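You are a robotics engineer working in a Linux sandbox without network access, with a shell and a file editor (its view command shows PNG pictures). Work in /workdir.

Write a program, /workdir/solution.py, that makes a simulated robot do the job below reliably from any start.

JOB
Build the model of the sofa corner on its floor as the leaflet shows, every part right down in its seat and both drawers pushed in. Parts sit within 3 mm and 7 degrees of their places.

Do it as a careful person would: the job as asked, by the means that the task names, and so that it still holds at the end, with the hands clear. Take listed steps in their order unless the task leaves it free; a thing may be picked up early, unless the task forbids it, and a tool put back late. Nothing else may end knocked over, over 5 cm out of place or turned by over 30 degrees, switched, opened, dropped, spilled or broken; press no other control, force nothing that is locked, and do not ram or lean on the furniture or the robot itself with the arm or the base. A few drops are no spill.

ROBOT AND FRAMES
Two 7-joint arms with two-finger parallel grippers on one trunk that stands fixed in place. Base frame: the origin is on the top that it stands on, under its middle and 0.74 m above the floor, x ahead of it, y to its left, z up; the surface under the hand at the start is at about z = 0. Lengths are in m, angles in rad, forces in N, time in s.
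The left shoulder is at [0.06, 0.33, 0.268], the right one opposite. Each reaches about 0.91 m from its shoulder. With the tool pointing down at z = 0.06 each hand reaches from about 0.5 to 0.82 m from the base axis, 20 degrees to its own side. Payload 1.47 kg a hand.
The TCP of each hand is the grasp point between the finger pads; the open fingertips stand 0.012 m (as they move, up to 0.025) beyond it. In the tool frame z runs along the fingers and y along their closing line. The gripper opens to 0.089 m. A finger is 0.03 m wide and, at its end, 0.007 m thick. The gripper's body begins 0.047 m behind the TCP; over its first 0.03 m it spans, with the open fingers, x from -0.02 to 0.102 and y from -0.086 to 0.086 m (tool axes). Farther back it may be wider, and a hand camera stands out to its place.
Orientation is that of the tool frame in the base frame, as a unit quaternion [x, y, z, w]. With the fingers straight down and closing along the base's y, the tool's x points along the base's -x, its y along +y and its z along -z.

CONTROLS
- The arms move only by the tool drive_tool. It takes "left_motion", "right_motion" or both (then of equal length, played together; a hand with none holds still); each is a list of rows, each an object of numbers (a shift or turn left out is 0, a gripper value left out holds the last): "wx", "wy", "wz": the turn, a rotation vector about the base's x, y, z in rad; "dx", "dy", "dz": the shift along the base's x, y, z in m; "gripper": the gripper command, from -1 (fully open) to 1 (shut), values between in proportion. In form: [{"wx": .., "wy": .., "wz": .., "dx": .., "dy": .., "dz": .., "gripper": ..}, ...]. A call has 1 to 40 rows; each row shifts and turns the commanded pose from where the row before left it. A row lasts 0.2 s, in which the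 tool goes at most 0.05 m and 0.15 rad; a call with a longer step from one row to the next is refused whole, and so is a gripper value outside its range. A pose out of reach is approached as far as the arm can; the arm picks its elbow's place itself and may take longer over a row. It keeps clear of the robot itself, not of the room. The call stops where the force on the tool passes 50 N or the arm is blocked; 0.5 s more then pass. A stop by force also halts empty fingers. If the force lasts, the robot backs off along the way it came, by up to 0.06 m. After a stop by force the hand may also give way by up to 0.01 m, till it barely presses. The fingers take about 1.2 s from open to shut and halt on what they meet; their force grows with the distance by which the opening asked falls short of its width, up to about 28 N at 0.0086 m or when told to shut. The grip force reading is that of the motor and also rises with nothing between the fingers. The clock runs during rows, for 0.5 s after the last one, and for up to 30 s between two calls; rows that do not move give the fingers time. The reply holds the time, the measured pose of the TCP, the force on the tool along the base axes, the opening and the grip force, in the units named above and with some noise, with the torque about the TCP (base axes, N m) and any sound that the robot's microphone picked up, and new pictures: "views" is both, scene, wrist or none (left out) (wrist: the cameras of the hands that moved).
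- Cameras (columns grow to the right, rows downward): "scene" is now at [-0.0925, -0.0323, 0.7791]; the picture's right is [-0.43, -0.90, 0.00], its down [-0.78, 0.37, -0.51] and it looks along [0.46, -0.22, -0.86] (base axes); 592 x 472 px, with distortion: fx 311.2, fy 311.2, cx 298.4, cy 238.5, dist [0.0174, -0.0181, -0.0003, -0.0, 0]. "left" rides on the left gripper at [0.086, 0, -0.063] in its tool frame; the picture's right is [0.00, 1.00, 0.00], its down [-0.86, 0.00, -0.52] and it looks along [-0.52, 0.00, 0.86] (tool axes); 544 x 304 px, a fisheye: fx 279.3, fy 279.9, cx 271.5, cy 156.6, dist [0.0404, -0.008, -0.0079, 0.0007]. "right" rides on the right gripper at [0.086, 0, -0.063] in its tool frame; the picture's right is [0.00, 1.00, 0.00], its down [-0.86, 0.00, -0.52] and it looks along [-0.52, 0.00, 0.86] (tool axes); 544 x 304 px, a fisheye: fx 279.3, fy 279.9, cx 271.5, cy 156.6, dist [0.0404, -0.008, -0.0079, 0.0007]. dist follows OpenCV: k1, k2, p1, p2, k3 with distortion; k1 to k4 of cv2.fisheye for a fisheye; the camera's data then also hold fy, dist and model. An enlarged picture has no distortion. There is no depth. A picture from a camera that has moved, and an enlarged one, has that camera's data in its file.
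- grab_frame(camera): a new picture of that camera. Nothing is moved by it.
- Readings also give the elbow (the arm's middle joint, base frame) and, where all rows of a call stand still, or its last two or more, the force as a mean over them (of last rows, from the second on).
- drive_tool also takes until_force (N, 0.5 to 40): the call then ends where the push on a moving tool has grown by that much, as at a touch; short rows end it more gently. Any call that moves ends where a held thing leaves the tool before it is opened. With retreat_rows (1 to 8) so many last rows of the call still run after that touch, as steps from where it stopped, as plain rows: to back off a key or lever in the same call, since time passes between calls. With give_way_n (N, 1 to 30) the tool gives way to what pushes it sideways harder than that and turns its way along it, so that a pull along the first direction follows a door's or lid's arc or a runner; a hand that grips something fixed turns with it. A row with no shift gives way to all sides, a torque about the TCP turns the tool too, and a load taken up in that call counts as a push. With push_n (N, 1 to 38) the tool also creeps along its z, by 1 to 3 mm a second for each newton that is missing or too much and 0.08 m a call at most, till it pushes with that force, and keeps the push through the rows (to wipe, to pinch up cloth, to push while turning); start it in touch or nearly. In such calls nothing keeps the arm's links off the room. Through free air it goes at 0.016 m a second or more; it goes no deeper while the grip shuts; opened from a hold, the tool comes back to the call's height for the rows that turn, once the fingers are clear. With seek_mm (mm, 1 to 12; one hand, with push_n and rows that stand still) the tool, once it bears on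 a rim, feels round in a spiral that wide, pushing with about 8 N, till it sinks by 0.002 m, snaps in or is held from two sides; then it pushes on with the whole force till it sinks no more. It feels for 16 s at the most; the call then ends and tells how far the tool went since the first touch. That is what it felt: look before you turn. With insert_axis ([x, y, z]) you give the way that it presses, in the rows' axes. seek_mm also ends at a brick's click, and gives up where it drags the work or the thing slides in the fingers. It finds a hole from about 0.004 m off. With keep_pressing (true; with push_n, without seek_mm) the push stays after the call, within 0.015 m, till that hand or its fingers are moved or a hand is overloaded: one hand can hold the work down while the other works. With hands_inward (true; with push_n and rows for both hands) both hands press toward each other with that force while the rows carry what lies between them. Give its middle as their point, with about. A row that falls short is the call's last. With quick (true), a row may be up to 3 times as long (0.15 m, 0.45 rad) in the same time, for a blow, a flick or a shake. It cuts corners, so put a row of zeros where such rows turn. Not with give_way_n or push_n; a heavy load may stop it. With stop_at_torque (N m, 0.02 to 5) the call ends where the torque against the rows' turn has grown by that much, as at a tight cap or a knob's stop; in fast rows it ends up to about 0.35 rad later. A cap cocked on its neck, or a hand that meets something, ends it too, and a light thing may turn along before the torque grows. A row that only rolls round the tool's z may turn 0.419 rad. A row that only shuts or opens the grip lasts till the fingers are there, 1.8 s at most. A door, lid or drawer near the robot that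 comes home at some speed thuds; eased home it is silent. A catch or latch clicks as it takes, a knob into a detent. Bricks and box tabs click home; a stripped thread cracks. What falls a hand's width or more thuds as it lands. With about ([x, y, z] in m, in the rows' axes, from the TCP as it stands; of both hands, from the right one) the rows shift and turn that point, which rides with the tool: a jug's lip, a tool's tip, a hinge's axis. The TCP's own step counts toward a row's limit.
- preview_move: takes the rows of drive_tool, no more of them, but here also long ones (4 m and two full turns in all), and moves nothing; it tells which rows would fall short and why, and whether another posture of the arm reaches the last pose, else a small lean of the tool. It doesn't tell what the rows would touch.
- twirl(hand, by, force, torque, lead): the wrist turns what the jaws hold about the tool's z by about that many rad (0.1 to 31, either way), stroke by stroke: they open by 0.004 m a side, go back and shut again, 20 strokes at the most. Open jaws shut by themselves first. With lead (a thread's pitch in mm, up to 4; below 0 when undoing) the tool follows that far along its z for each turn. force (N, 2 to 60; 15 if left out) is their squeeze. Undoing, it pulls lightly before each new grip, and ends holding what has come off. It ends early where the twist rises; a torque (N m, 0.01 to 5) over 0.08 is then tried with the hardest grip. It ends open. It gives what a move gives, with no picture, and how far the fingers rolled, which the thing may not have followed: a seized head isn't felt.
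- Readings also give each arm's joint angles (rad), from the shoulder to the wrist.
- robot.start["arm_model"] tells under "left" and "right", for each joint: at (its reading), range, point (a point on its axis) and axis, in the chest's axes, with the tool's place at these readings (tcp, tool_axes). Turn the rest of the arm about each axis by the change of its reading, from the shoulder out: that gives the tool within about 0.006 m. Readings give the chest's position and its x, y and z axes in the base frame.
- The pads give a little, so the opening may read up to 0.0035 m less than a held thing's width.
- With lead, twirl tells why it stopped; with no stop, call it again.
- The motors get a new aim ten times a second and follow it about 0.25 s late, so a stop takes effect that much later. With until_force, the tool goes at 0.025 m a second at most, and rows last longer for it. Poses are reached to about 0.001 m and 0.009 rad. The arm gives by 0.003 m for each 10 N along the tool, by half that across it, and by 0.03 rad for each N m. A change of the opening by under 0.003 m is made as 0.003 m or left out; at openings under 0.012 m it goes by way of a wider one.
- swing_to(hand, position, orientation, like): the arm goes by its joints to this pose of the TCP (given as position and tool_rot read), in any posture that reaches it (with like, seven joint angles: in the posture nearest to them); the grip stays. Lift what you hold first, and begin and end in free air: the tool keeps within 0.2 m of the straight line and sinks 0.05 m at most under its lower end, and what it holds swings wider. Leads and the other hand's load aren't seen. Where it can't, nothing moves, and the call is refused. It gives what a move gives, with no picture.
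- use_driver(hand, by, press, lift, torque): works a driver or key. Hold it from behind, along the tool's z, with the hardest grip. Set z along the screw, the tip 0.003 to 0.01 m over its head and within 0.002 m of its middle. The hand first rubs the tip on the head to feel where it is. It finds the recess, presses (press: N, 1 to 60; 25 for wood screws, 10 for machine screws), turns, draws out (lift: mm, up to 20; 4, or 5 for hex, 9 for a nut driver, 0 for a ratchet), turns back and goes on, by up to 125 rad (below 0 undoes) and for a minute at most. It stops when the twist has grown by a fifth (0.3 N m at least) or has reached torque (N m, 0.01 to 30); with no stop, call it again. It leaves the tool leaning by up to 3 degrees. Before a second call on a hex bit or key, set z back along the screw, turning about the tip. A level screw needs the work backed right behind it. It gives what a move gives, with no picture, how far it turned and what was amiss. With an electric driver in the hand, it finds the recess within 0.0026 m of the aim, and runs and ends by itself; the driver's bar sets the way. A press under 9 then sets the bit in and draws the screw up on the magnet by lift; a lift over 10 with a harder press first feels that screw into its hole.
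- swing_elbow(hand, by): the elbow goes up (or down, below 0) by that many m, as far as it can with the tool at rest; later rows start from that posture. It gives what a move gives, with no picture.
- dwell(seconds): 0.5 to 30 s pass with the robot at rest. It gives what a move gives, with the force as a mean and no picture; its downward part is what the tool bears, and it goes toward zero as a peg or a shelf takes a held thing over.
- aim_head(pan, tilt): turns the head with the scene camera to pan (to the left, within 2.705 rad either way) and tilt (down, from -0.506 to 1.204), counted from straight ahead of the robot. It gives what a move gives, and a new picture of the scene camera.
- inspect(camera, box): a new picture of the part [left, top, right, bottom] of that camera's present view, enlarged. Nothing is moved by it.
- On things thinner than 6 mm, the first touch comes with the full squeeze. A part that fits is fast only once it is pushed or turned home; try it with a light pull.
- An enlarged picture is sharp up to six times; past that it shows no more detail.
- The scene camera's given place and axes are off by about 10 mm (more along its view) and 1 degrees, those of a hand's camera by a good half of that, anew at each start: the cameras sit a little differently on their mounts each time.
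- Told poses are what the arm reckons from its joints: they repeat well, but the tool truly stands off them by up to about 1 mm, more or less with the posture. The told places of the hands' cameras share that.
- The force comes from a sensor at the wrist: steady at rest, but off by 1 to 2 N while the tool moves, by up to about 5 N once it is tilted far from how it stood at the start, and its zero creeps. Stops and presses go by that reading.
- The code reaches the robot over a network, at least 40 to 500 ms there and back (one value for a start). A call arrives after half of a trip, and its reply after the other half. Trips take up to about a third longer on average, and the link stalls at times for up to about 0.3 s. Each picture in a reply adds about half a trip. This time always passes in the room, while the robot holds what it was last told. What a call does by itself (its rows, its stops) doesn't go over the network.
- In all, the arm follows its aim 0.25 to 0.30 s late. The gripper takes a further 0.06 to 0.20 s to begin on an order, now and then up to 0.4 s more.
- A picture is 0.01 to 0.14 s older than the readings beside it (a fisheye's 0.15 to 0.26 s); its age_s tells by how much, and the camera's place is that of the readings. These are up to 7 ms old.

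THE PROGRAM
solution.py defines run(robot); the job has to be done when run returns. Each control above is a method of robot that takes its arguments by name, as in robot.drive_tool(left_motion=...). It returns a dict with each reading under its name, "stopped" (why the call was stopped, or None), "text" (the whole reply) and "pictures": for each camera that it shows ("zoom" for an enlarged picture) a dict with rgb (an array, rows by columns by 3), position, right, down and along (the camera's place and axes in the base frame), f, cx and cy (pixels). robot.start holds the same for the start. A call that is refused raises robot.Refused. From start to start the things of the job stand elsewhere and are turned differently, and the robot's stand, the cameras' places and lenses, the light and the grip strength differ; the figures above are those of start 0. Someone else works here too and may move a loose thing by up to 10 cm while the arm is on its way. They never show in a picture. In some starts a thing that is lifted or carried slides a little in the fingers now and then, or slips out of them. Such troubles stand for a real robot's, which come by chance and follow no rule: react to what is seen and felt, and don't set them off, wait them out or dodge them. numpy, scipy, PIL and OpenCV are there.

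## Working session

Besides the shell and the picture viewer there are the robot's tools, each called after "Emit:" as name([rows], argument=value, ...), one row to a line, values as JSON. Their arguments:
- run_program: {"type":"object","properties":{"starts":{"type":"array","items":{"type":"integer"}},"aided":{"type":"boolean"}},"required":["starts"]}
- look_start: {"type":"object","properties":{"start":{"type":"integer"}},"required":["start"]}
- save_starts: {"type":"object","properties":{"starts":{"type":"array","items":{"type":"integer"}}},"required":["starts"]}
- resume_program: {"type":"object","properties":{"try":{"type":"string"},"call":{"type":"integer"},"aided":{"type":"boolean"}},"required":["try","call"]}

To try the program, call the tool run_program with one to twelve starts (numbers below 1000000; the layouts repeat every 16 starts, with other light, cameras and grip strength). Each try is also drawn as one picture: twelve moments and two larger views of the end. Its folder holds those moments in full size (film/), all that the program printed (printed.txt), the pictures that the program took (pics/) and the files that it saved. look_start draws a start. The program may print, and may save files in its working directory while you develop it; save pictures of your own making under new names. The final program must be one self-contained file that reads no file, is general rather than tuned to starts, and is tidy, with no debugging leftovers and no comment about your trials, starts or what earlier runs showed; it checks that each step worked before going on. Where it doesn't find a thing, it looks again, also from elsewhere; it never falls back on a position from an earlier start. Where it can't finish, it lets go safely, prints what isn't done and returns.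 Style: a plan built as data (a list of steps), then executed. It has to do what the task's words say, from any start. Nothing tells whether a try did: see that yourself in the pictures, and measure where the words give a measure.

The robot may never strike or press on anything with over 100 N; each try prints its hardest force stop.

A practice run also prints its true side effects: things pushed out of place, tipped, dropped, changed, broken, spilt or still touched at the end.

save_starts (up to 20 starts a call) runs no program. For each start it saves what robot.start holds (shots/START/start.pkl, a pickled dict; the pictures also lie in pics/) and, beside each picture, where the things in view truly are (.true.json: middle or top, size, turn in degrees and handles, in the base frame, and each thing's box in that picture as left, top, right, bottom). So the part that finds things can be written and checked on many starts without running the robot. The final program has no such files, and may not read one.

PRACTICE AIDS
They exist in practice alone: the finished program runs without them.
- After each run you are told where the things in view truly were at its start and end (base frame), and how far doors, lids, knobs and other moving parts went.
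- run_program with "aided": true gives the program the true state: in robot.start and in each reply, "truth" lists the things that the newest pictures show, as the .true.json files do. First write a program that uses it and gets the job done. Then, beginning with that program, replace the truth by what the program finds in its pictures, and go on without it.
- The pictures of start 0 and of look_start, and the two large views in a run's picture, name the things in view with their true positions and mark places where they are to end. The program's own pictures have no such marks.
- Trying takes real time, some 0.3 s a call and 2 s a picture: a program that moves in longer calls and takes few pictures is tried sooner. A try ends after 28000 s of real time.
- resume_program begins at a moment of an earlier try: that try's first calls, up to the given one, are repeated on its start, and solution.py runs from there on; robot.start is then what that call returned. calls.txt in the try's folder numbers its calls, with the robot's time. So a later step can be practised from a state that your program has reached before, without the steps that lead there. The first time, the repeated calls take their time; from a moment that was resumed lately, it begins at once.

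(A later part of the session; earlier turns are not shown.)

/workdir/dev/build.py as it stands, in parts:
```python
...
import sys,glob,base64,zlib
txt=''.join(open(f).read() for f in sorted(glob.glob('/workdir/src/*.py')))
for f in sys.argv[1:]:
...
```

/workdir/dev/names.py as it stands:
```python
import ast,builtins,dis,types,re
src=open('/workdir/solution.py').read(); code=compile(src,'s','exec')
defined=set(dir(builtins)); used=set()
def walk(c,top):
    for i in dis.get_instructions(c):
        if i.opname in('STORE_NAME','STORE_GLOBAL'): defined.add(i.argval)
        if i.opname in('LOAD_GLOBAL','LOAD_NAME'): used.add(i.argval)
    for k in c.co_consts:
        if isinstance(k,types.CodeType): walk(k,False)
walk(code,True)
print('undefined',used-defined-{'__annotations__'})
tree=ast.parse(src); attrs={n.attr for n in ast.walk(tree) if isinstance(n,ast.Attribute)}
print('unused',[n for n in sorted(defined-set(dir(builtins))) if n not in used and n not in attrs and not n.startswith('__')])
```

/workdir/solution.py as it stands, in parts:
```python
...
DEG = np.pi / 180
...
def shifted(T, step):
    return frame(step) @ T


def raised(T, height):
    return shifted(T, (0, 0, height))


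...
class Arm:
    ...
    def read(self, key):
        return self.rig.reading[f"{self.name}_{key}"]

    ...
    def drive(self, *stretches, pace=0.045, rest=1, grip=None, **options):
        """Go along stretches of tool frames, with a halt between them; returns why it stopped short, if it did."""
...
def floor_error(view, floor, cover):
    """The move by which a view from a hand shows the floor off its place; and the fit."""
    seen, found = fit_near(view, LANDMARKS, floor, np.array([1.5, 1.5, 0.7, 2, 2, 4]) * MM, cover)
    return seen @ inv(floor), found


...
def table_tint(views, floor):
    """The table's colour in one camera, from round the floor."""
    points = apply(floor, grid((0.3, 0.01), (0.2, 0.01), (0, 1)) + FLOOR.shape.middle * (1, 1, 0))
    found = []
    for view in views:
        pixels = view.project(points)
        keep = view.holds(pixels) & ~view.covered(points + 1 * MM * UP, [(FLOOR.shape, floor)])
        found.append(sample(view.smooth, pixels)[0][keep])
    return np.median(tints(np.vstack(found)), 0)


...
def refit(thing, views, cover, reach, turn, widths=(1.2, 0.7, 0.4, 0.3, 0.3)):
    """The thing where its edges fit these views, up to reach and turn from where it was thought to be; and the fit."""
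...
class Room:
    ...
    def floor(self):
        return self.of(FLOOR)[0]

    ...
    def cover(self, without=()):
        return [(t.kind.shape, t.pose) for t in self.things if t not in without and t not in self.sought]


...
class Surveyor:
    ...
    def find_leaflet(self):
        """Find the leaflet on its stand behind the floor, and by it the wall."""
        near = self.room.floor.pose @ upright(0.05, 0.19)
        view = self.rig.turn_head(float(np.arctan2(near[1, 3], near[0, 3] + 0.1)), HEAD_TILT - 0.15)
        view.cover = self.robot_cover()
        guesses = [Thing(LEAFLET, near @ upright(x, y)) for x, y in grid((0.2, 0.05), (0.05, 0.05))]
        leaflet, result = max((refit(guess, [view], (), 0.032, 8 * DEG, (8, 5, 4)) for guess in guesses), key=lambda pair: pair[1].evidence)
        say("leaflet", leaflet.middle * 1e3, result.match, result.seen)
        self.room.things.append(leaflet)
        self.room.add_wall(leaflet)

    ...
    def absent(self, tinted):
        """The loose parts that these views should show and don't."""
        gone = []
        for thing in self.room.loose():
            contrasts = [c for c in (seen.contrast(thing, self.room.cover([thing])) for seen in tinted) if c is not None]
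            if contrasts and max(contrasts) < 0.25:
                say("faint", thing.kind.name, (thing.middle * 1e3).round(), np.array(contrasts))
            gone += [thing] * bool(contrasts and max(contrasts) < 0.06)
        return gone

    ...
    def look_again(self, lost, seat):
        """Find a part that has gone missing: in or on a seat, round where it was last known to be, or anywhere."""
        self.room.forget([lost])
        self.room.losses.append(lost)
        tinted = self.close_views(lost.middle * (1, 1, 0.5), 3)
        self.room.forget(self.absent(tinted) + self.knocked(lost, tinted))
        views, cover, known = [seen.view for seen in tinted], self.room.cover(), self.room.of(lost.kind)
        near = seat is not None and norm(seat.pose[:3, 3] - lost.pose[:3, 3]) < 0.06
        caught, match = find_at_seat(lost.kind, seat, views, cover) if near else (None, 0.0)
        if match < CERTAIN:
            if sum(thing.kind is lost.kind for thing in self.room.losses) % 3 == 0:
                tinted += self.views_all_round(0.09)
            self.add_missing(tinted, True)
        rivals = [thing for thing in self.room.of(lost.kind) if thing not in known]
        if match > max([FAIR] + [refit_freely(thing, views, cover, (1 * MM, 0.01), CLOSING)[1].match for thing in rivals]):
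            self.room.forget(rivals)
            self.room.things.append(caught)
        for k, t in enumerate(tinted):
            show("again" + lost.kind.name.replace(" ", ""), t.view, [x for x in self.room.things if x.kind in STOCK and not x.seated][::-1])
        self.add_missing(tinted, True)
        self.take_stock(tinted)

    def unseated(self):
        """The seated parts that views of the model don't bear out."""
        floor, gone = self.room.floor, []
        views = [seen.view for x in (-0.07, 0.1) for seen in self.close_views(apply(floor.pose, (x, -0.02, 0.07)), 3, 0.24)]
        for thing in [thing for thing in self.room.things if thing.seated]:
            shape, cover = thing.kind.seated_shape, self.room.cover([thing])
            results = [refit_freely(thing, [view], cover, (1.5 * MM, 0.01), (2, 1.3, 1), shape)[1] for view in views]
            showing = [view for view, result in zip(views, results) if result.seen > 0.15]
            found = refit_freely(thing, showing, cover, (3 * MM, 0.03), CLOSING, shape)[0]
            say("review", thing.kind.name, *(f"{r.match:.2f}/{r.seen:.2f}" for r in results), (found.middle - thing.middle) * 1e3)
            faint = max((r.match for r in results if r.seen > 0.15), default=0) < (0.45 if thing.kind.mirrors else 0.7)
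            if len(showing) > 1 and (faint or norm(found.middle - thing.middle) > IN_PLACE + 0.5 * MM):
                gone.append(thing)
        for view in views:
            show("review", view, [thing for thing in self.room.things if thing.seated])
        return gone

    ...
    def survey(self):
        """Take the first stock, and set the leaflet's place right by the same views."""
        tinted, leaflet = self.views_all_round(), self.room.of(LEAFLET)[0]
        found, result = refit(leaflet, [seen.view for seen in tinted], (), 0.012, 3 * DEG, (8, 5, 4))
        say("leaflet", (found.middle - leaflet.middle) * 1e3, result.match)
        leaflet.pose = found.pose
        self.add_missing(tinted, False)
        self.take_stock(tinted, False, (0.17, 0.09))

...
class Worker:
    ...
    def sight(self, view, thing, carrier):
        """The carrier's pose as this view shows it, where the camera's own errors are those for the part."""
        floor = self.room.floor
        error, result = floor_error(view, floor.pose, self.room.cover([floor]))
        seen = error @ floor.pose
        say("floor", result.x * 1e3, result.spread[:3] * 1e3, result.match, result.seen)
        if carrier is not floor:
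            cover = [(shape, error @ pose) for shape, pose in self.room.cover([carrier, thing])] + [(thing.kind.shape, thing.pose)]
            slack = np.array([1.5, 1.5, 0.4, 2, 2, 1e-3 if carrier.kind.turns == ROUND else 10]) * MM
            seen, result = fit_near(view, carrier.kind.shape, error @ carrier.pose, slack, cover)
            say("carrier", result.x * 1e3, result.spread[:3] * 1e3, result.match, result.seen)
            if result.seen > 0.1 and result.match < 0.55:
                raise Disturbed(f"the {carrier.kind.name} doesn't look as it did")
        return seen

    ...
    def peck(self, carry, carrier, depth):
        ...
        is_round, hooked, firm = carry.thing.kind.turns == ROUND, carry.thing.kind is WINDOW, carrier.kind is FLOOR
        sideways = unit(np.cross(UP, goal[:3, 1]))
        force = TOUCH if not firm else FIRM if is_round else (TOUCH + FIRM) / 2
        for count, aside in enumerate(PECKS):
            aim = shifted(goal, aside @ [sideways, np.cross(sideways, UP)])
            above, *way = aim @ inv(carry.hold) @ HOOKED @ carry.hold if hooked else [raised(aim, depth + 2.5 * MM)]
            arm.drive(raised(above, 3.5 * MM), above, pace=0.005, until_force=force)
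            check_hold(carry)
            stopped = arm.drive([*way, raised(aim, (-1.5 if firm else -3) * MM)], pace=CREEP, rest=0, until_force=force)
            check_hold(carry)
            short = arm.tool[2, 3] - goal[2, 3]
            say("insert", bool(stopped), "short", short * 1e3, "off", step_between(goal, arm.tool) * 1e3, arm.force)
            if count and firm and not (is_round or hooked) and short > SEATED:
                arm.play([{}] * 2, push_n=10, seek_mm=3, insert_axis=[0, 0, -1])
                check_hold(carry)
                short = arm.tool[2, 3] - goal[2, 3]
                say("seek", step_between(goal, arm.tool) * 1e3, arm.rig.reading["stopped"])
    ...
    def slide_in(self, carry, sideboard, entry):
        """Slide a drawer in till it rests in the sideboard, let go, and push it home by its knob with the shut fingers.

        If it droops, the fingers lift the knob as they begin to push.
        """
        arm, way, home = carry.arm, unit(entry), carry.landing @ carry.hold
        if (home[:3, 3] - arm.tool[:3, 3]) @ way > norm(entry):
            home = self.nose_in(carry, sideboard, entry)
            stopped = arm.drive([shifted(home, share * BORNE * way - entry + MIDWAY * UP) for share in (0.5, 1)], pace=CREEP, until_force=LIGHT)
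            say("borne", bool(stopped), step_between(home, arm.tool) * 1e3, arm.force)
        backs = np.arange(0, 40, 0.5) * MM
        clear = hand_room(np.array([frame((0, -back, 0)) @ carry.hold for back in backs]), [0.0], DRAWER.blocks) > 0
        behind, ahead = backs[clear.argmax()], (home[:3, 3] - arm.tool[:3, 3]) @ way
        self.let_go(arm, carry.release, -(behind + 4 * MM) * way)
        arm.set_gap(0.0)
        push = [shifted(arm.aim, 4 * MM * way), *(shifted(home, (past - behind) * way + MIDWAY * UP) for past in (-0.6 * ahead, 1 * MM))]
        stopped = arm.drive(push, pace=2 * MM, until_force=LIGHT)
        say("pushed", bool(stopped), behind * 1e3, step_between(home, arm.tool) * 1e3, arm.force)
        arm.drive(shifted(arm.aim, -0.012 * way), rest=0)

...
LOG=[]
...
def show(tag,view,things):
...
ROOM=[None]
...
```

```bash
cd /workdir; cat > dev/clean.py <<'EOF'
# solution.py = src without the debugging lines
import glob,re,ast
txt=''.join(open(f).read() for f in sorted(glob.glob('/workdir/src/*.py')))
def cut(a,b=''):
    global txt
    assert txt.count(a)==1,(txt.count(a),a); txt=txt.replace(a,b)
cut('''        for k, t in enumerate(tinted):
            show("again"''','''            show("again"''')
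cut('''        for view in views:
            show("review"''','''            show("review"''')
cut('''            if contrasts and max(contrasts) < 0.25:
''')
cut('stopped = arm.drive([*way, raised(aim','arm.drive([*way, raised(aim')
cut('stopped = arm.drive([shifted(home, share','arm.drive([shifted(home, share')
cut('stopped = arm.drive(push,','arm.drive(push,')
cut('''        leaflet, result = max((refit(guess, [view], (), 0.032, 8 * DEG, (8, 5, 4)) for guess in guesses), key=lambda pair: pair[1].evidence)''',
    '''        leaflet = max((refit(guess, [view], (), 0.032, 8 * DEG, (8, 5, 4)) for guess in guesses), key=lambda pair: pair[1].evidence)[0]''')
cut('''        found, result = refit(leaflet, [seen.view for seen in tinted], (), 0.012, 3 * DEG, (8, 5, 4))''',
    '''        leaflet.pose = refit(leaflet, [seen.view for seen in tinted], (), 0.012, 3 * DEG, (8, 5, 4))[0].pose''')
cut('''        leaflet.pose = found.pose
''')
cut('''        error, result = floor_error(view, floor.pose, self.room.cover([floor]))
        seen =''','''        error = floor_error(view, floor.pose, self.room.cover([floor]))[0]
        seen =''')
drop=re.compile(r'\s*(say\(|show\(|mark\(|notes \+?=|LOG\.append|thing\.info|ROOM\[0\]|finish\(builder|print\(arm\.name, len|if "fall short" in reply\["text"\]: say)')
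txt=''.join(l for l in txt.splitlines(True) if not drop.match(l))
assert not re.search(r'\b(say|show|mark|describe|clock|finish)\(|\bnotes\b|\bLOG\b|\bROOM\b|\.info\b',txt)
tree=ast.parse(txt)
for fn in [n for n in ast.walk(tree) if isinstance(n,ast.FunctionDef)]:
    st={n.id for n in ast.walk(fn) if isinstance(n,ast.Name) and isinstance(n.ctx,ast.Store)}|{a.arg for a in fn.args.args}
    ld={n.id for n in ast.walk(fn) if isinstance(n,ast.Name) and isinstance(n.ctx,ast.Load)}
    if st-ld-{'_','self'}: print('unused in',fn.name,st-ld-{'_','self'})
attrs=[n for n in ast.walk(tree) if isinstance(n,ast.Attribute)]
loaded={n.attr for n in attrs if isinstance(n.ctx,ast.Load)}|{n.id for n in ast.walk(tree) if isinstance(n,ast.Name) and isinstance(n.ctx,ast.Load)}
print('attributes never read',{n.attr for n in attrs if isinstance(n.ctx,ast.Store)}-loaded)
print('functions never used',{n.name for n in ast.walk(tree) if isinstance(n,(ast.FunctionDef,ast.ClassDef))}-loaded)
open('/workdir/solution.py','w').write(txt); print(len(txt.splitlines()),'lines; longest',max(map(len,txt.splitlines())))
EOF
python dev/clean.py; python dev/names.py; sed -n 1,60p solution.py; grep -n "#" solution.py | grep -v -- "-----" | cut -c1-10 | wc -l
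```

```text
attributes never read set()
functions never used {'run', '__post_init__'}
2638 lines; longest 150
undefined set()
unused ['force', 'run']
import collections
import functools
import itertools
from dataclasses import dataclass

import cv2
import numpy as np
from scipy.optimize import least_squares
from scipy.spatial import ConvexHull
from scipy.spatial.transform import Rotation

MM = 1e-3
DEG = np.pi / 180
BOTH = (-1, 1)
UP = np.array([0.0, 0.0, 1.0])
inv = np.linalg.inv
norm = np.linalg.norm


# ---------------------------------------------------------------------------
# Frames: 4 x 4 matrices
# ---------------------------------------------------------------------------

def frame(position=(0, 0, 0), turn=(0, 0, 0)):
    """A frame from its origin and a rotation vector or matrix."""
    T = np.eye(4)
    T[:3, 3] = position
    T[:3, :3] = turn if np.ndim(turn) == 2 else Rotation.from_rotvec(turn).as_matrix()
    return T


def upright(x, y, z=0.0, yaw=0.0):
    return frame((x, y, z), (0, 0, yaw))


def twist(v):
    return frame(v[:3], v[3:])


def turn_of(T):
    return Rotation.from_matrix(T[:3, :3]).as_rotvec()


def yaw_of(T):
    return np.arctan2(T[1, 0] - T[0, 1], T[0, 0] + T[1, 1])


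def apply(T, points):
    return np.asarray(points) @ T[:3, :3].T + T[:3, 3]


def shifted(T, step):
    return frame(step) @ T


def raised(T, height):
    return shifted(T, (0, 0, height))


def is_level(step):
71
```

```bash
cd /workdir; sed -n 60,185p src/a_geometry.py; cat src/b_space.py
```

```text
def is_level(step):
    return abs(step[2]) < 0.1 * norm(step)


def unit(v):
    return v / np.maximum(norm(v, axis=-1, keepdims=True), 1e-12)


def dot(a, b):
    return (a * b).sum(-1)


def wrap(angle):
    return (angle + np.pi) % (2 * np.pi) - np.pi


# ---------------------------------------------------------------------------
# Shapes: convex solids and outlines on their faces (sizes in mm)
# ---------------------------------------------------------------------------

OUTLINE, CREASE, HOLE = range(3)


class Solid:
    """A convex body with its faces and edges."""

    def __init__(self, points, creases=True, outlined=True):
        points = np.asarray(points, float) * MM
        hull = ConvexHull(points)
        normals = hull.equations[:, :3]
        one, two = np.repeat(np.arange(len(normals)), 3), hull.neighbors.ravel()
        bend = dot(normals[one], normals[two])
        keep = (one < two) & (bend < 1 - 1e-8) & outlined
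        self.corners = points[hull.vertices]
        self.planes = np.unique(hull.equations.round(7), axis=0)
        self.edges = np.stack([points[hull.simplices[:, [1, 2, 0]].ravel()],
                               points[hull.simplices[:, [2, 0, 1]].ravel()],
                               normals[one], normals[two]], 1)[keep]
        self.sharp = (bend < 0.5)[keep] & creases

    def blocks(self, eye, ends):
        """Which of the lines from the eye to these points pass through the body."""
        height = self.planes[:, :3] @ eye + self.planes[:, 3]
        rate = (ends - eye) @ self.planes[:, :3].T
        at = -height / np.where(np.abs(rate) < 1e-12, 1e-12, rate)
        enter = np.where(rate < 0, at, 0).max(1)
        return np.maximum(enter, 0) < np.minimum(np.where(rate >= 0, at, 1).min(1), 1)


def box(x, y, z, rounded=0.0, **looks):
    """A box over the ranges x, y and z."""
    low, high = np.array([x, y, z], float).T
    corners = np.array(list(itertools.product(*zip(low + rounded, high - rounded))))
    if not rounded:
        return Solid(corners, **looks)
    octant = unit(np.array([v for v in itertools.product(range(4), repeat=3) if sum(v) == 3], float))
    signs = np.sign(corners - (low + high) / 2)
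    return Solid((corners[:, None] + rounded * signs[:, None] * octant).reshape(-1, 3), False)


def circle(x, y, z, radius, sides=32):
    angles = np.arange(sides) * 2 * np.pi / sides
    return np.c_[x + radius * np.cos(angles), y + radius * np.sin(angles), np.full(sides, z)]


def rectangle(x, y, z, width, depth):
    return [(x + i * width / 2, y + j * depth / 2, z) for i, j in ((-1, -1), (1, -1), (1, 1), (-1, 1))]


def turned(profile, x=0.0, y=0.0, sides=32, creases=False, **looks):
    """A convex body of revolution from (height, radius) pairs."""
    return Solid(np.vstack([circle(x, y, z, r, sides) for z, r in profile]), creases, **looks)


def span(size, middle=0.0):
    return middle - size / 2, middle + size / 2


class Shape:
    """Solids, with dark holes and other outlines on their faces (corners counter-clockwise, seen from outside)."""

    def __init__(self, solids, holes=(), marks=()):
        self.solids, self.holes = solids, holes
        edges = [s.edges for s in solids]
        kinds = [np.where(s.sharp, CREASE, OUTLINE) for s in solids]
        for outline, kind in [(hole, HOLE) for hole in holes] + [(mark, CREASE) for mark in marks]:
            ring = np.asarray(outline, float) * MM
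            normal = np.tile(unit(np.cross(ring[1] - ring[0], ring[2] - ring[1])), (len(ring), 1))
            edges.append(np.stack([ring, np.roll(ring, -1, 0), normal, normal], 1))
            kinds.append(np.full(len(ring), kind))
        self.edges, self.kinds = np.concatenate(edges), np.concatenate(kinds)
        self.corners = np.vstack([s.corners for s in solids])
        self.low, self.high = self.corners.min(0), self.corners.max(0)
        self.middle = (self.low + self.high) / 2
        self.radius = norm(self.corners - self.middle, axis=1).max()

    def blocks(self, eye, ends):
        hit = np.zeros(len(ends), bool)
        along = unit(ends - eye)
        near = norm(np.cross(self.middle - eye, along), axis=1) < self.radius
        if near.any():
            for solid in self.solids:
                hit[near] |= solid.blocks(eye, ends[near])
        return hit

    def contour(self, eye, step):
        """Points on the edges that the eye sees, with outward direction, share of length and kind."""
        a, b, one, two = self.edges.transpose(1, 0, 2)
        sight = unit(eye - a)
        faces = np.array([dot(sight, one), dot(sight, two)])
        rim = (faces[0] > 0) != (faces[1] > 0)
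        seen = rim | ((faces.min(0) > 0.12) & (self.kinds != OUTLINE))
        across = np.cross(b - a, sight)[seen]
        kind = np.where(rim, OUTLINE, self.kinds)[seen]
        outward = unit(across) * np.where((kind == HOLE) | (dot(across, (one + two)[seen]) > 0), 1, -1)[:, None]
        length = norm(across, axis=1) / step
        count = np.maximum(1, np.round(length)).astype(int)
        index = np.repeat(np.arange(len(count)), count)
        part = (np.arange(len(index)) - np.repeat(np.cumsum(count) - count, count) + 0.5) / count[index]
        points = a[seen][index] + part[:, None] * (b - a)[seen][index]
        outward, kind, share = outward[index], kind[index], (length / count)[index]
        ray = unit(points - eye)
        probe = points + np.where(kind[:, None] == OUTLINE, 0.3 * MM * outward + 4 * MM * ray, -0.6 * MM * ray)
        keep = share > 0.04
        keep[keep] = ~self.blocks(eye, probe[keep])
        return points[keep], outward[keep], share[keep], kind[keep]


# ---------------------------------------------------------------------------
# Room taken up by things: blocks with round edges, each a 5 x 3 array of
# middle, three half sides and radius
# ---------------------------------------------------------------------------

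def block(x, y, z, radius=0.0):
    """A block over the ranges x, y and z (mm)."""
    low, high = np.sort([x, y, z], axis=1).T * MM
    return np.vstack([(low + high) / 2, np.diag((high - low) / 2 - radius * MM), [radius * MM, 0, 0]])


def capsule(a, b, radius):
    a, b = np.broadcast_arrays(np.asarray(a, float), b)
    return np.stack([(a + b) / 2, (b - a) / 2, 0 * a, 0 * a, 0 * a + (radius, 0, 0)], -2)


def carried(T, blocks):
    """The blocks at one frame, or at each of many."""
    moved = np.asarray(blocks) @ np.swapaxes(T[..., None, :3, :3], -1, -2)
    moved[..., 0, :] += T[..., None, :3, 3]
    moved[..., 4, :] = np.asarray(blocks)[..., 4, :]
    return moved


def as_cover(blocks):
    """The blocks as things that hide what lies behind them: (shape, pose) pairs."""
    signs = np.array(list(itertools.product(BOTH, repeat=3)))
    ball = unit(np.array([v for v in itertools.product((-1, 0, 1), repeat=3) if any(v)], float))
    clouds = [(b[0] + signs @ b[1:4])[:, None] + 1.05 * b[4, 0] * ball for b in blocks]
    return [(Shape([Solid(np.unique(cloud.reshape(-1, 3) / MM, axis=0), outlined=False)]), np.eye(4)) for cloud in clouds]


def nearest(blocks, points):
    """The points of the blocks' cores that are nearest to these."""
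    middle, sides = blocks[..., 0, :], blocks[..., 1:4, :]
    share = np.einsum("...ij,...j->...i", sides, points - middle) / (dot(sides, sides) + 1e-12)
    return middle + np.einsum("...i,...ij->...j", np.clip(share, -1, 1), sides)


def clearance(blocks, others, far=0.03):
    """For each set of blocks the least gap to the others, up to far; below 0 where they meet."""
    flat = blocks.reshape(-1, 5, 3)
    gaps = np.full(len(flat), far)
    extent = np.abs(flat[:, 1:4]).sum(1) + flat[:, 4, :1] + far
    low, high = (flat[:, 0] - extent).T.copy(), (flat[:, 0] + extent).T.copy()
    for other in others:
        size = np.abs(other[1:4]).sum(0) + other[4, 0]
        near = np.flatnonzero((low < (other[0] + size)[:, None]).all(0) & (high > (other[0] - size)[:, None]).all(0))
        if not len(near):
            continue
        a = flat[near]
        here = a[:, 0]
        for _ in range(4):
            there = nearest(other, here)
            here = nearest(a, there)
        sides = np.concatenate([a[:, 1:4], np.broadcast_to(other[1:4], (len(a), 3, 3))], 1)
        axes = unit(np.concatenate([sides, (here - there)[:, None]], 1).round(7))
        apart = np.abs(dot(axes, (a[:, 0] - other[0])[:, None])) - np.abs(axes @ sides.transpose(0, 2, 1)).sum(2)
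        apart = np.where(dot(axes, axes) > 0.5, apart, -far).max(1)
        gaps[near] = np.minimum(gaps[near], apart - a[:, 4, 0] - other[4, 0])
    return gaps.reshape(blocks.shape[:-2]).min(-1)


# ---------------------------------------------------------------------------
# The hand and the arm
# ---------------------------------------------------------------------------

OPEN = 0.0888
DOWN = frame(turn=(0, np.pi, 0))


def fingertip(gap):
    """How far the fingertips stand beyond the TCP."""
    return np.sqrt(0.0575 ** 2 - (gap / 2 - 0.008) ** 2) - 0.0326


def finger_ranges(gap):
    inner, tip = gap / 2 / MM, fingertip(gap) / MM
    return [((-x, x), sorted((side * y0, side * y1)), z) for side in (-1, 1) for x, y0, y1, z in (
        (16, inner, inner + 7, (tip - 38, tip)),
        (8, inner + 7, inner + 14, (tip - 38, tip - 10)),
        (16, inner, inner + 28, (-55, tip - 36)))]


def hand_blocks(gap):
    """Fingers, knuckles, body and camera in the tool frame."""
    return np.array([block(*ranges) for ranges in finger_ranges(gap)] + [
        block((-9, 9), span(0.78 * gap / MM + 105), (-105, fingertip(gap) / MM - 55), 8),
        block((-21, 30), (-50.5, 50.5), (-105, -46.5), 6),
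        block((-40, 40), (-55, 55), (-160, -75), 25),
        block((-62, -30), (-25, 25), (-115, -72), 5),
        capsule((0.03, 0, -0.13), (0.08, 0, -0.075), 0.01),
        block((66, 106), (-21, 21), (-84, -43), 4)])


class Chain:
    """The joints of one arm. All methods take many postures at once."""

    def __init__(self, model, chest):
        self.zero = np.array(model["at"])
        self.low, self.high = np.array(model["range"]).T
        self.high[3] += 0.05        # the robot folds a little farther by swinging its elbow aside
        self.points = apply(chest, model["point"])
        self.axes = unit(np.array(model["axis"]) @ chest[:3, :3].T)
        self.tool = chest @ frame(model["tcp"], Rotation.from_matrix(np.array(model["tool_axes"]).T).as_matrix())
        self.cross = np.cross(np.eye(3), self.axes[:, None])
        self.foot = self.points[0] * (1, 1, 0)
        self.column = capsule(self.foot, self.points[0], 0.063)
        self.sense = np.sign(self.axes[0, 2])

    def forward(self, q):
        """Tool frames, and the joints' points and axes."""
        q = np.atleast_2d(q) - self.zero
        turns = (np.eye(3) + np.sin(q)[..., None, None] * self.cross
                 + (1 - np.cos(q))[..., None, None] * (self.cross @ self.cross))
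        T = np.tile(np.eye(4), (len(q), 1, 1))
        points, axes = np.empty((2, len(q), 7, 3))
        for i in range(7):
            points[:, i] = T[:, :3, :3] @ self.points[i] + T[:, :3, 3]
            axes[:, i] = T[:, :3, :3] @ self.axes[i]
            T[:, :3, :3] = T[:, :3, :3] @ turns[:, i]
            T[:, :3, 3] = points[:, i] - T[:, :3, :3] @ self.points[i]
        return T @ self.tool, points, axes

    def solve(self, goals, q, rounds):
        """Postures for these tool frames, reached from q by the least motion, and what they miss by."""
        for _ in range(rounds):
            T, points, axes = self.forward(q)
            turn = Rotation.from_matrix(goals[:, :3, :3] @ T[:, :3, :3].transpose(0, 2, 1)).as_rotvec()
            miss = np.c_[goals[:, :3, 3] - T[:, :3, 3], 0.25 * turn]
            rates = np.concatenate([np.cross(axes, T[:, None, :3, 3] - points), 0.25 * axes], 2)
            step = (rates @ np.linalg.solve(rates.transpose(0, 2, 1) @ rates + 2e-4 * np.eye(6), miss[..., None]))[..., 0]
            q = q + step / np.maximum(1, np.abs(step).max(1, keepdims=True) / 0.5)
        return q, norm(miss, axis=1)

    def follow(self, paths, q):
        """The postures along paths of tool frames, and the most that each path is missed by."""
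        q = np.broadcast_to(q, (len(paths), 7))
        postures, worst = [], np.zeros(len(paths))
        for goals in paths.transpose(1, 0, 2, 3):
            q, miss = self.solve(goals, q, 3)
            postures.append(q)
            worst = np.maximum(worst, miss)
        return np.stack(postures, 1), worst

    def leeway(self, q):
        return np.minimum(q - self.low, self.high - q).min(-1)

    def poised(self, bearing, roll=0.0):
        """The posture with the elbow up and the tool high and pointing down, toward this bearing."""
        return np.stack(np.broadcast_arrays(self.sense * bearing, -0.1, 0.0, 1.85, 0.0, 1.39, roll), -1)

    def above(self, tools):
        """The poised posture with the bearing and the yaw of a tool frame, or of each of many."""
        where = tools[..., :3, 3] - self.foot
        bearing = np.arctan2(where[..., 1], where[..., 0])
        yaw = np.arctan2(tools[..., 1, 0] + tools[..., 0, 1], tools[..., 0, 0] - tools[..., 1, 1])
        bearing = np.clip(bearing, -1.5, 1.5)
        return self.poised(bearing, np.clip(self.sense * wrap(bearing - yaw), -2.9, 2.9))

    def links(self, q):
        """Blocks of the column and upper arm (four), and of the elbow, forearm and wrist."""
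        T, points, axes = self.forward(q)
        shoulder, bend, elbow, wrist, roll = points[:, [0, 2, 3, 4, 6]].transpose(1, 0, 2)
        forearm = wrist + 0.2 * axes[:, 4] * np.sign(dot(axes[:, 4], elbow - wrist))[:, None]
        motor, crank = shoulder + self.sense * 0.08 * axes[:, 1], elbow - self.sense * 0.08 * axes[:, 3]
        return np.stack([capsule(self.foot, shoulder, 0.055),
                         capsule(motor, motor + 0.12 * unit(bend - shoulder), 0.055),
                         capsule(shoulder, motor, 0.055),
                         capsule(shoulder, bend, 0.052),
                         capsule(elbow, crank, 0.054),
                         capsule(crank, forearm + 0.7 * (crank - elbow), 0.048),
                         capsule(forearm, wrist, 0.052),
                         capsule(wrist - 0.04 * axes[:, 5], wrist + 0.04 * axes[:, 5], 0.05),
                         capsule(roll - 0.11 * T[:, :3, 2], roll, 0.045)], 1)
```

```bash
cd /workdir; sed -n 1,80p src/c_view.py; cat src/f_sight.py; sed -n 1,106p src/fa_spot.py
```

```text
# ---------------------------------------------------------------------------
# Pictures, and the fit of shapes to their edges
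# ---------------------------------------------------------------------------

class View:
    """A picture with its camera; fix is the camera's true frame in its told one."""

    def __init__(self, picture, fix=np.eye(4), cover=()):
        self.rgb = picture.get("rgb")
        self.size = np.array(self.rgb.shape[1::-1])
        axes = np.array([picture["right"], picture["down"], picture["along"]]).T
        self.told = frame(picture["position"], Rotation.from_matrix(axes).as_matrix())
        self.T = self.told @ fix
        self.focal = np.array([picture["f"], picture.get("fy", picture["f"])])
        self.centre = np.array([picture["cx"], picture["cy"]])
        self.lens, self.dist = picture.get("model"), picture.get("dist")
        self.cover = list(cover)
        self.bounds = np.array([(0, 0), self.size - 1], float)
        self._smooth = None

    @property
    def eye(self):
        return self.T[:3, 3]

    def pixel(self, local):
        """Pixels of points given in the camera's frame."""
        side, depth = local[..., :2], local[..., 2:]
        if self.lens == "fisheye":
            off = np.maximum(norm(side, axis=-1, keepdims=True), 1e-9)
            angle = np.arctan2(off, depth)
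            plane = side / off * angle * np.polyval([*self.dist[3::-1], 1], np.minimum(angle ** 2, 1.7))
        else:
            plane = side / np.maximum(depth, 1e-4)
            if self.lens:
                plane = plane * np.polyval([*self.dist[1::-1], 1], np.minimum(dot(plane, plane), 2))[..., None]
        return plane * self.focal + self.centre

    def project(self, points):
        return self.pixel(apply(inv(self.T), points))

    def holds(self, pixels, margin=0):
        return ((pixels > self.bounds[0] + margin) & (pixels < self.bounds[1] - margin)).all(-1)

    def covered(self, points, cover=()):
        """Which points lie behind the fingers or other known things."""
        hit = np.zeros(len(points), bool)
        for shape, T in [*self.cover, *cover]:
            hit |= shape.blocks(apply(inv(T), self.eye), apply(inv(T), points))
        return hit

    @property
    def smooth(self):
        if self._smooth is None:
            self._smooth = cv2.GaussianBlur(self.rgb.astype(np.float32), (0, 0), 0.8)
        return self._smooth


def sample(image, pixels):
    pixels = np.atleast_3d(pixels).astype(np.float32) if pixels.ndim == 3 else pixels[None].astype(np.float32)
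    return cv2.remap(image, pixels[..., 0], pixels[..., 1], cv2.INTER_LINEAR, borderMode=cv2.BORDER_REPLICATE)


class Edges:
    """The contour of a shape in one view, with the picture's edge strength across it."""

    def __init__(self, view, shape, local, reach, cover=(), count=220):
        eye = inv(local)[:3, 3]
        self.view = view
        self.scale = view.focal[0] / norm(apply(local, shape.middle))
        self.step = max(3 / self.scale, min(shape.radius * 9 / count, 9 / self.scale))
        points, outward, share, kind = shape.contour(eye, self.step)
        pixels = view.pixel(apply(local, points))
        keep = view.holds(pixels, 3)
        ray = unit(points - eye)
        for side in (-1, 1):
            probes = points + side * 0.7 * MM * outward - 1.5 * MM * ray
            keep[keep] = ~view.covered(apply(view.T @ local, probes[keep]), cover)
        self.seen = share[keep].sum() / max(share.sum(), 1e-9)


# ---------------------------------------------------------------------------
# Finding the floor, and setting the cameras right by it
# ---------------------------------------------------------------------------

FLOOR_TOP = FLOOR.shape.high[2]


def plan_view(view, image, low, high, z, cell):
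    """The picture as seen from straight above, rows along x and columns along y; and where it is known."""
    x, y = np.meshgrid(np.arange(low[0], high[0], cell), np.arange(low[1], high[1], cell), indexing="ij")
    local = apply(inv(view.T), np.stack([x, y, np.full_like(x, z)], -1))
    pixels = view.pixel(local)
    return sample(image, pixels), view.holds(pixels) & (local[..., 2] > 0)


def spot_floor(view, middle, reach, yaws):
    """The pose at which the pattern of the floor's dark holes fits the picture best."""
    cell, half = 3 * MM, 85
    low = np.array(middle[:2]) - reach - half * cell
    grey, known = plan_view(view, view.smooth.mean(2), low, 2 * np.array(middle[:2]) - low, FLOOR_TOP, cell)
    around = cv2.morphologyEx(grey, cv2.MORPH_CLOSE, np.ones((21, 21)))
    dark = (np.clip(1.3 - 1.5 * grey / (around + 1), 0, 0.8) * known).astype(np.float32)
    best = (-np.inf, None)
    for yaw in yaws:
        pattern = np.zeros((2 * half + 1, 2 * half + 1), np.float32)
        for hole in FLOOR.shape.holes:
            corners = apply(upright(0, 0, 0, yaw), hole)[:, 1::-1] * MM / cell + half
            cv2.fillConvexPoly(pattern, np.round(corners * 8).astype(np.int32), 1.0, shift=3)
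        pattern = cv2.GaussianBlur(pattern, (0, 0), 1.0) - cv2.GaussianBlur(pattern, (0, 0), 5.0)
        _, score, _, (column, row) = cv2.minMaxLoc(cv2.matchTemplate(dark, pattern, cv2.TM_CCORR))
        if score > best[0]:
            best = score, upright(*(low + (np.array([row, column]) + half) * cell), 0, yaw)
    return best[1]


def fit_freely(view, shape, pose, slack, widths, cover=(), search=None):
    """Fit all six freedoms of a pose in one view; returns the pose and the fit."""
    found = fit([view], shape, lambda v, x: inv(v.T) @ pose @ twist(x), np.zeros(6), slack, cover, search, widths)
    return pose @ twist(found.x), found


def fit_near(view, shape, pose, slack, cover):
    """Fit a pose that is known about as well as a hand's camera is, searching round it if need be."""
    widths, steps = (1.2, 0.7, 0.4, 0.3), grid((4 * MM, 0.5 * MM), (4 * MM, 0.5 * MM), *[(0, 1)] * 4)
    near = fit_freely(view, shape, pose, slack, widths, cover)
    if near[1].match > 0.85:
        return near
    far = fit_freely(view, shape, pose, slack, widths, cover, (steps, 6 * MM, 0.6 * MM))
    return far if far[1].match > near[1].match + 0.1 else near


def floor_error(view, floor, cover):
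    """The move by which a view from a hand shows the floor off its place; and the fit."""
    seen, found = fit_near(view, LANDMARKS, floor, np.array([1.5, 1.5, 0.7, 2, 2, 4]) * MM, cover)
    return seen @ inv(floor), found


def sight_floor(view, guess, reach, turn):
    """The floor's pose in a view of a camera that may still be off by a centimetre, and the fit."""
    pose = spot_floor(view, guess[:3, 3], reach, yaw_of(guess) + grid((turn, 2 * DEG))[:, 0])
    for widths in ((4, 3, 2, 1.5), (1.2, 0.8, 0.6, 0.5)):
        pose, found = fit_freely(view, FLOOR.shape, pose, [0.02] * 3 + [0.04] * 3, widths)
    return pose, found


def solve_fix(sightings, floor, slack):
    """From (told camera, floor in the camera's frame) pairs: the camera's fix, the floor, and the misfit of each."""
    marks = np.array(rectangle(20, -20, 30, 240, 160)) * MM

    def misfits(x):
        true = apply(floor @ upright(x[6], x[7], 0, x[8]), marks)
        return np.array([apply(told @ twist(x[:6]) @ local, marks) - true for told, local in sightings])

    x = least_squares(lambda x: np.r_[misfits(x).ravel() / (0.3 * MM), x / slack], np.zeros(9), loss="soft_l1", x_scale=MM).x
    return twist(x[:6]), floor @ upright(x[6], x[7], 0, x[8]), norm(misfits(x), axis=2).mean(1)


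def calibrate(views, floor):
    """A hand camera's fix from its views of the floor; also the floor and each view's misfit."""
    slack = np.array([0.01] * 3 + [0.015] * 3 + [0.03, 0.03, 0.05])
    fix, sightings = np.eye(4), {}
    for index in [*range(len(views))] * 3:
        view = views[index]
        view.T = view.told @ fix
        fits = [fit_freely(view, FLOOR.shape, floor, [0.003] * 3 + [0.006] * 3, (1.5, 1.0, 0.7, 0.5, 0.4, 0.3))]
        if fits[0][1].match < 0.96:
            fits.append(sight_floor(view, floor, 0.04, 4 * DEG))
        pose, found = max(fits, key=lambda pair: pair[1].match)
        sightings.pop(index, None)
        if found.match > 0.9:
            sightings[index] = view.told, inv(view.T) @ pose
        if sightings:
            fix, floor, misfits = solve_fix(list(sightings.values()), floor, slack)
    return fix, floor, misfits if sightings else []


# ---------------------------------------------------------------------------
# Finding the parts by their colours and outlines
# ---------------------------------------------------------------------------

COARSE = 2
KIT_REACH = 0.68      # what lies farther from the floor than this is more likely somebody else's
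CERTAIN, SURE, FAIR = 0.8, 0.72, 0.62       # the least matches of a part that is where it is thought to be, by how likely that is
CLOSING = (2, 1.3, 1, 0.8)      # mm: how far from an outline its edges are sought, in the rounds of a fit to several views
TINT_NOISE = np.array([0.03, 0.04, 0.25], np.float32)


def tints(colours):
    red, green, blue = np.moveaxis(np.log(colours + 8), -1, 0)
    return np.stack([red - green, green - blue, green], -1)


def table_tint(views, floor):
    """The table's colour in one camera, from round the floor."""
    points = apply(floor, grid((0.3, 0.01), (0.2, 0.01), (0, 1)) + FLOOR.shape.middle * (1, 1, 0))
    found = []
    for view in views:
        pixels = view.project(points)
        keep = view.holds(pixels) & ~view.covered(points + 1 * MM * UP, [(FLOOR.shape, floor)])
        found.append(sample(view.smooth, pixels)[0][keep])
    return np.median(tints(np.vstack(found)), 0)


class Tinted:
    """A view at half size, as the difference of its colours from the bare table nearby."""

    def __init__(self, view, table):
        self.view, self.maps = view, {}
        tint = tints(view.smooth[::COARSE, ::COARSE]) - table.astype(np.float32)
        ground = 0
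        for tolerance in (2.5, 1.2):
            bare = np.exp(-0.5 * (((tint - ground) / (tolerance * TINT_NOISE)) ** 2).sum(2, keepdims=True))
            ground = cv2.GaussianBlur(tint * bare, (0, 0), 10) / (cv2.GaussianBlur(bare, (0, 0), 10)[..., None] + 0.03)
        self.tint = (tint - ground * np.float32((1, 1, 0.5))) / TINT_NOISE

    def likeness(self, kind):
        """From 0 to 1, how much of each pixel has the colour of this kind."""
        for colour in set(kind.colours) - set(self.maps):
            aim = np.float32(colour) / TINT_NOISE
            share = np.clip(self.tint @ aim / (aim @ aim), 0, 1.6)
            stray = norm(self.tint - share[..., None] * aim, axis=2) / (1.5 + 0.2 * share * norm(aim))
            self.maps[colour] = np.minimum(share, 1) * np.exp(-0.5 * stray ** 2)
        return np.max([self.maps[colour] for colour in kind.colours], 0)

    def on_level(self, pixels, z):
        """Where the lines of sight through these pixels of the half-size picture cross a height."""
        view = self.view
        rays = np.insert((np.atleast_2d(pixels) * COARSE - view.centre) / view.focal, 2, 1, 1) @ view.T[:3, :3].T
        return view.eye + rays * ((z - view.eye[2]) / np.minimum(rays[:, 2:], -0.05))

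    def stencil(self, thing):
        """The thing's silhouette less a band round it, and the pixel of its corner."""
        outlines = [self.view.project(cloud) / COARSE for cloud in thing.coloured]
        corner = np.floor(np.vstack(outlines).min(0)).astype(int) - 4
        inside = np.zeros(np.clip(np.ceil(np.vstack(outlines).max(0)).astype(int) + 5 - corner, 1, 600)[::-1], np.uint8)
        for outline in outlines:
            cv2.fillConvexPoly(inside, cv2.convexHull(np.round((outline - corner) * 8).astype(np.int32)), 1, shift=3)
        band = cv2.dilate(inside, np.ones((7, 7))) - inside
        return np.float32(inside / max(inside.sum(), 1) - band / max(band.sum(), 1)), corner

    def slide(self, thing, likeness, reach):
        """Slide the thing over its support, by up to reach pixels, to where its colour fills it best."""
        stencil, corner = self.stencil(thing)
        size = np.array(stencil.shape[::-1]) + 2 * reach
        patch = cv2.warpAffine(likeness, np.c_[np.eye(2), reach - corner], tuple(size), flags=cv2.INTER_NEAREST)
        _, score, _, place = cv2.minMaxLoc(cv2.matchTemplate(patch, stencil, cv2.TM_CCORR))
        pixel = self.view.project(thing.middle) / COARSE + place - reach
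        return score, Thing(thing.kind, shifted(thing.pose, self.on_level(pixel, thing.middle[2])[0] - thing.middle))

    def patches(self, kind, z, cover):
        """Places at this height where the picture has a patch of the kind's colour."""
        likeness = self.likeness(kind)
        scale = self.view.focal[0] / COARSE / (1.3 * (self.view.eye[2] - z))
        size = max(1.0, 0.3 * scale * np.prod(kind.shape.high - kind.shape.low) ** (1 / 3))
        blob = cv2.GaussianBlur(likeness, (0, 0), size) - cv2.GaussianBlur(likeness, (0, 0), 2.5 * size)
        peaks = np.argwhere((blob > 0.12) & (blob == cv2.dilate(blob, np.ones((int(4 * size) | 1,) * 2))))[:, ::-1]
        points = self.on_level(peaks, z)
        return points[self.view.holds(peaks * COARSE, 4) & in_reach(points) & ~self.view.covered(points, cover)]

    def contrast(self, thing, cover):
        """How much more of its colour lies inside the thing's outline than outside; None if too little is in view."""
        if not self.view.holds(self.view.project(thing.middle)):
            return None
        stencil, corner = self.stencil(thing)
        means, ground = [], FLOOR_TOP if thing.corners[:, 2].min() > FLOOR_TOP / 2 else 0.0
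        for part, z, least in ((stencil > 0, thing.middle[2], 0.55), (stencil < 0, ground + 1 * MM, 0.25)):
            pixels = np.argwhere(part)[::1 + part.sum() // 200, ::-1] + corner
            free = self.view.holds(pixels * COARSE) & ~self.view.covered(self.on_level(pixels, z), cover)
            if thing.kind.mirrors:      # paper looks the same
                free &= ~self.view.covered(self.on_level(pixels, ground), [pair for pair in cover if pair[0] is LEAFLET.shape])
            if free.sum() <= least * len(free):
                return None
            means.append(self.likeness(thing.kind)[tuple(pixels[free].T[::-1])].mean())
        return means[0] - means[1]


def in_reach(points):
    return (points[..., 0] > -0.1) & (points[..., 0] < 0.75) & (np.abs(points[..., 1]) < 1.0)
```

```bash
cd /workdir; cat dev/clean.py; cat dev/names.py; wc -l src/*.py solution.py
```

```text
# solution.py = src without the debugging lines
import glob,re,ast
txt=''.join(open(f).read() for f in sorted(glob.glob('/workdir/src/*.py')))
def cut(a,b=''):
    global txt
    assert txt.count(a)==1,(txt.count(a),a); txt=txt.replace(a,b)
cut('''        for k, t in enumerate(tinted):
            show("again"''','''            show("again"''')
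cut('''        for view in views:
            show("review"''','''            show("review"''')
cut('''            if contrasts and max(contrasts) < 0.25:
''')
cut('stopped = arm.drive([*way, raised(aim','arm.drive([*way, raised(aim')
cut('stopped = arm.drive([shifted(home, share','arm.drive([shifted(home, share')
cut('stopped = arm.drive(push,','arm.drive(push,')
cut('''        leaflet, result = max((refit(guess, [view], (), 0.032, 8 * DEG, (8, 5, 4)) for guess in guesses), key=lambda pair: pair[1].evidence)''',
    '''        leaflet = max((refit(guess, [view], (), 0.032, 8 * DEG, (8, 5, 4)) for guess in guesses), key=lambda pair: pair[1].evidence)[0]''')
cut('''        found, result = refit(leaflet, [seen.view for seen in tinted], (), 0.012, 3 * DEG, (8, 5, 4))''',
    '''        leaflet.pose = refit(leaflet, [seen.view for seen in tinted], (), 0.012, 3 * DEG, (8, 5, 4))[0].pose''')
cut('''        leaflet.pose = found.pose
''')
cut('''        error, result = floor_error(view, floor.pose, self.room.cover([floor]))
        seen =''','''        error = floor_error(view, floor.pose, self.room.cover([floor]))[0]
        seen =''')
drop=re.compile(r'\s*(say\(|show\(|mark\(|notes \+?=|LOG\.append|thing\.info|ROOM\[0\]|finish\(builder|print\(arm\.name, len|if "fall short" in reply\["text"\]: say)')
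txt=''.join(l for l in txt.splitlines(True) if not drop.match(l))
assert not re.search(r'\b(say|show|mark|describe|clock|finish)\(|\bnotes\b|\bLOG\b|\bROOM\b|\.info\b',txt)
tree=ast.parse(txt)
for fn in [n for n in ast.walk(tree) if isinstance(n,ast.FunctionDef)]:
    st={n.id for n in ast.walk(fn) if isinstance(n,ast.Name) and isinstance(n.ctx,ast.Store)}|{a.arg for a in fn.args.args}
    ld={n.id for n in ast.walk(fn) if isinstance(n,ast.Name) and isinstance(n.ctx,ast.Load)}
    if st-ld-{'_','self'}: print('unused in',fn.name,st-ld-{'_','self'})
attrs=[n for n in ast.walk(tree) if isinstance(n,ast.Attribute)]
loaded={n.attr for n in attrs if isinstance(n.ctx,ast.Load)}|{n.id for n in ast.walk(tree) if isinstance(n,ast.Name) and isinstance(n.ctx,ast.Load)}
print('attributes never read',{n.attr for n in attrs if isinstance(n.ctx,ast.Store)}-loaded)
print('functions never used',{n.name for n in ast.walk(tree) if isinstance(n,(ast.FunctionDef,ast.ClassDef))}-loaded)
open('/workdir/solution.py','w').write(txt); print(len(txt.splitlines()),'lines; longest',max(map(len,txt.splitlines())))
import ast,builtins,dis,types,re
src=open('/workdir/solution.py').read(); code=compile(src,'s','exec')
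defined=set(dir(builtins)); used=set()
def walk(c,top):
    for i in dis.get_instructions(c):
        if i.opname in('STORE_NAME','STORE_GLOBAL'): defined.add(i.argval)
        if i.opname in('LOAD_GLOBAL','LOAD_NAME'): used.add(i.argval)
    for k in c.co_consts:
        if isinstance(k,types.CodeType): walk(k,False)
walk(code,True)
print('undefined',used-defined-{'__annotations__'})
tree=ast.parse(src); attrs={n.attr for n in ast.walk(tree) if isinstance(n,ast.Attribute)}
print('unused',[n for n in sorted(defined-set(dir(builtins))) if n not in used and n not in attrs and not n.startswith('__')])
   185 src/a_geometry.py
   177 src/b_space.py
   181 src/c_view.py
   157 src/d_parts.py
   208 src/e_robot.py
    96 src/f_sight.py
   255 src/fa_spot.py
   199 src/g_moves.py
   228 src/h_survey.py
   413 src/i_grasp.py
   390 src/j_work.py
   198 src/k_plan.py
  2638 solution.py
  5325 total
```

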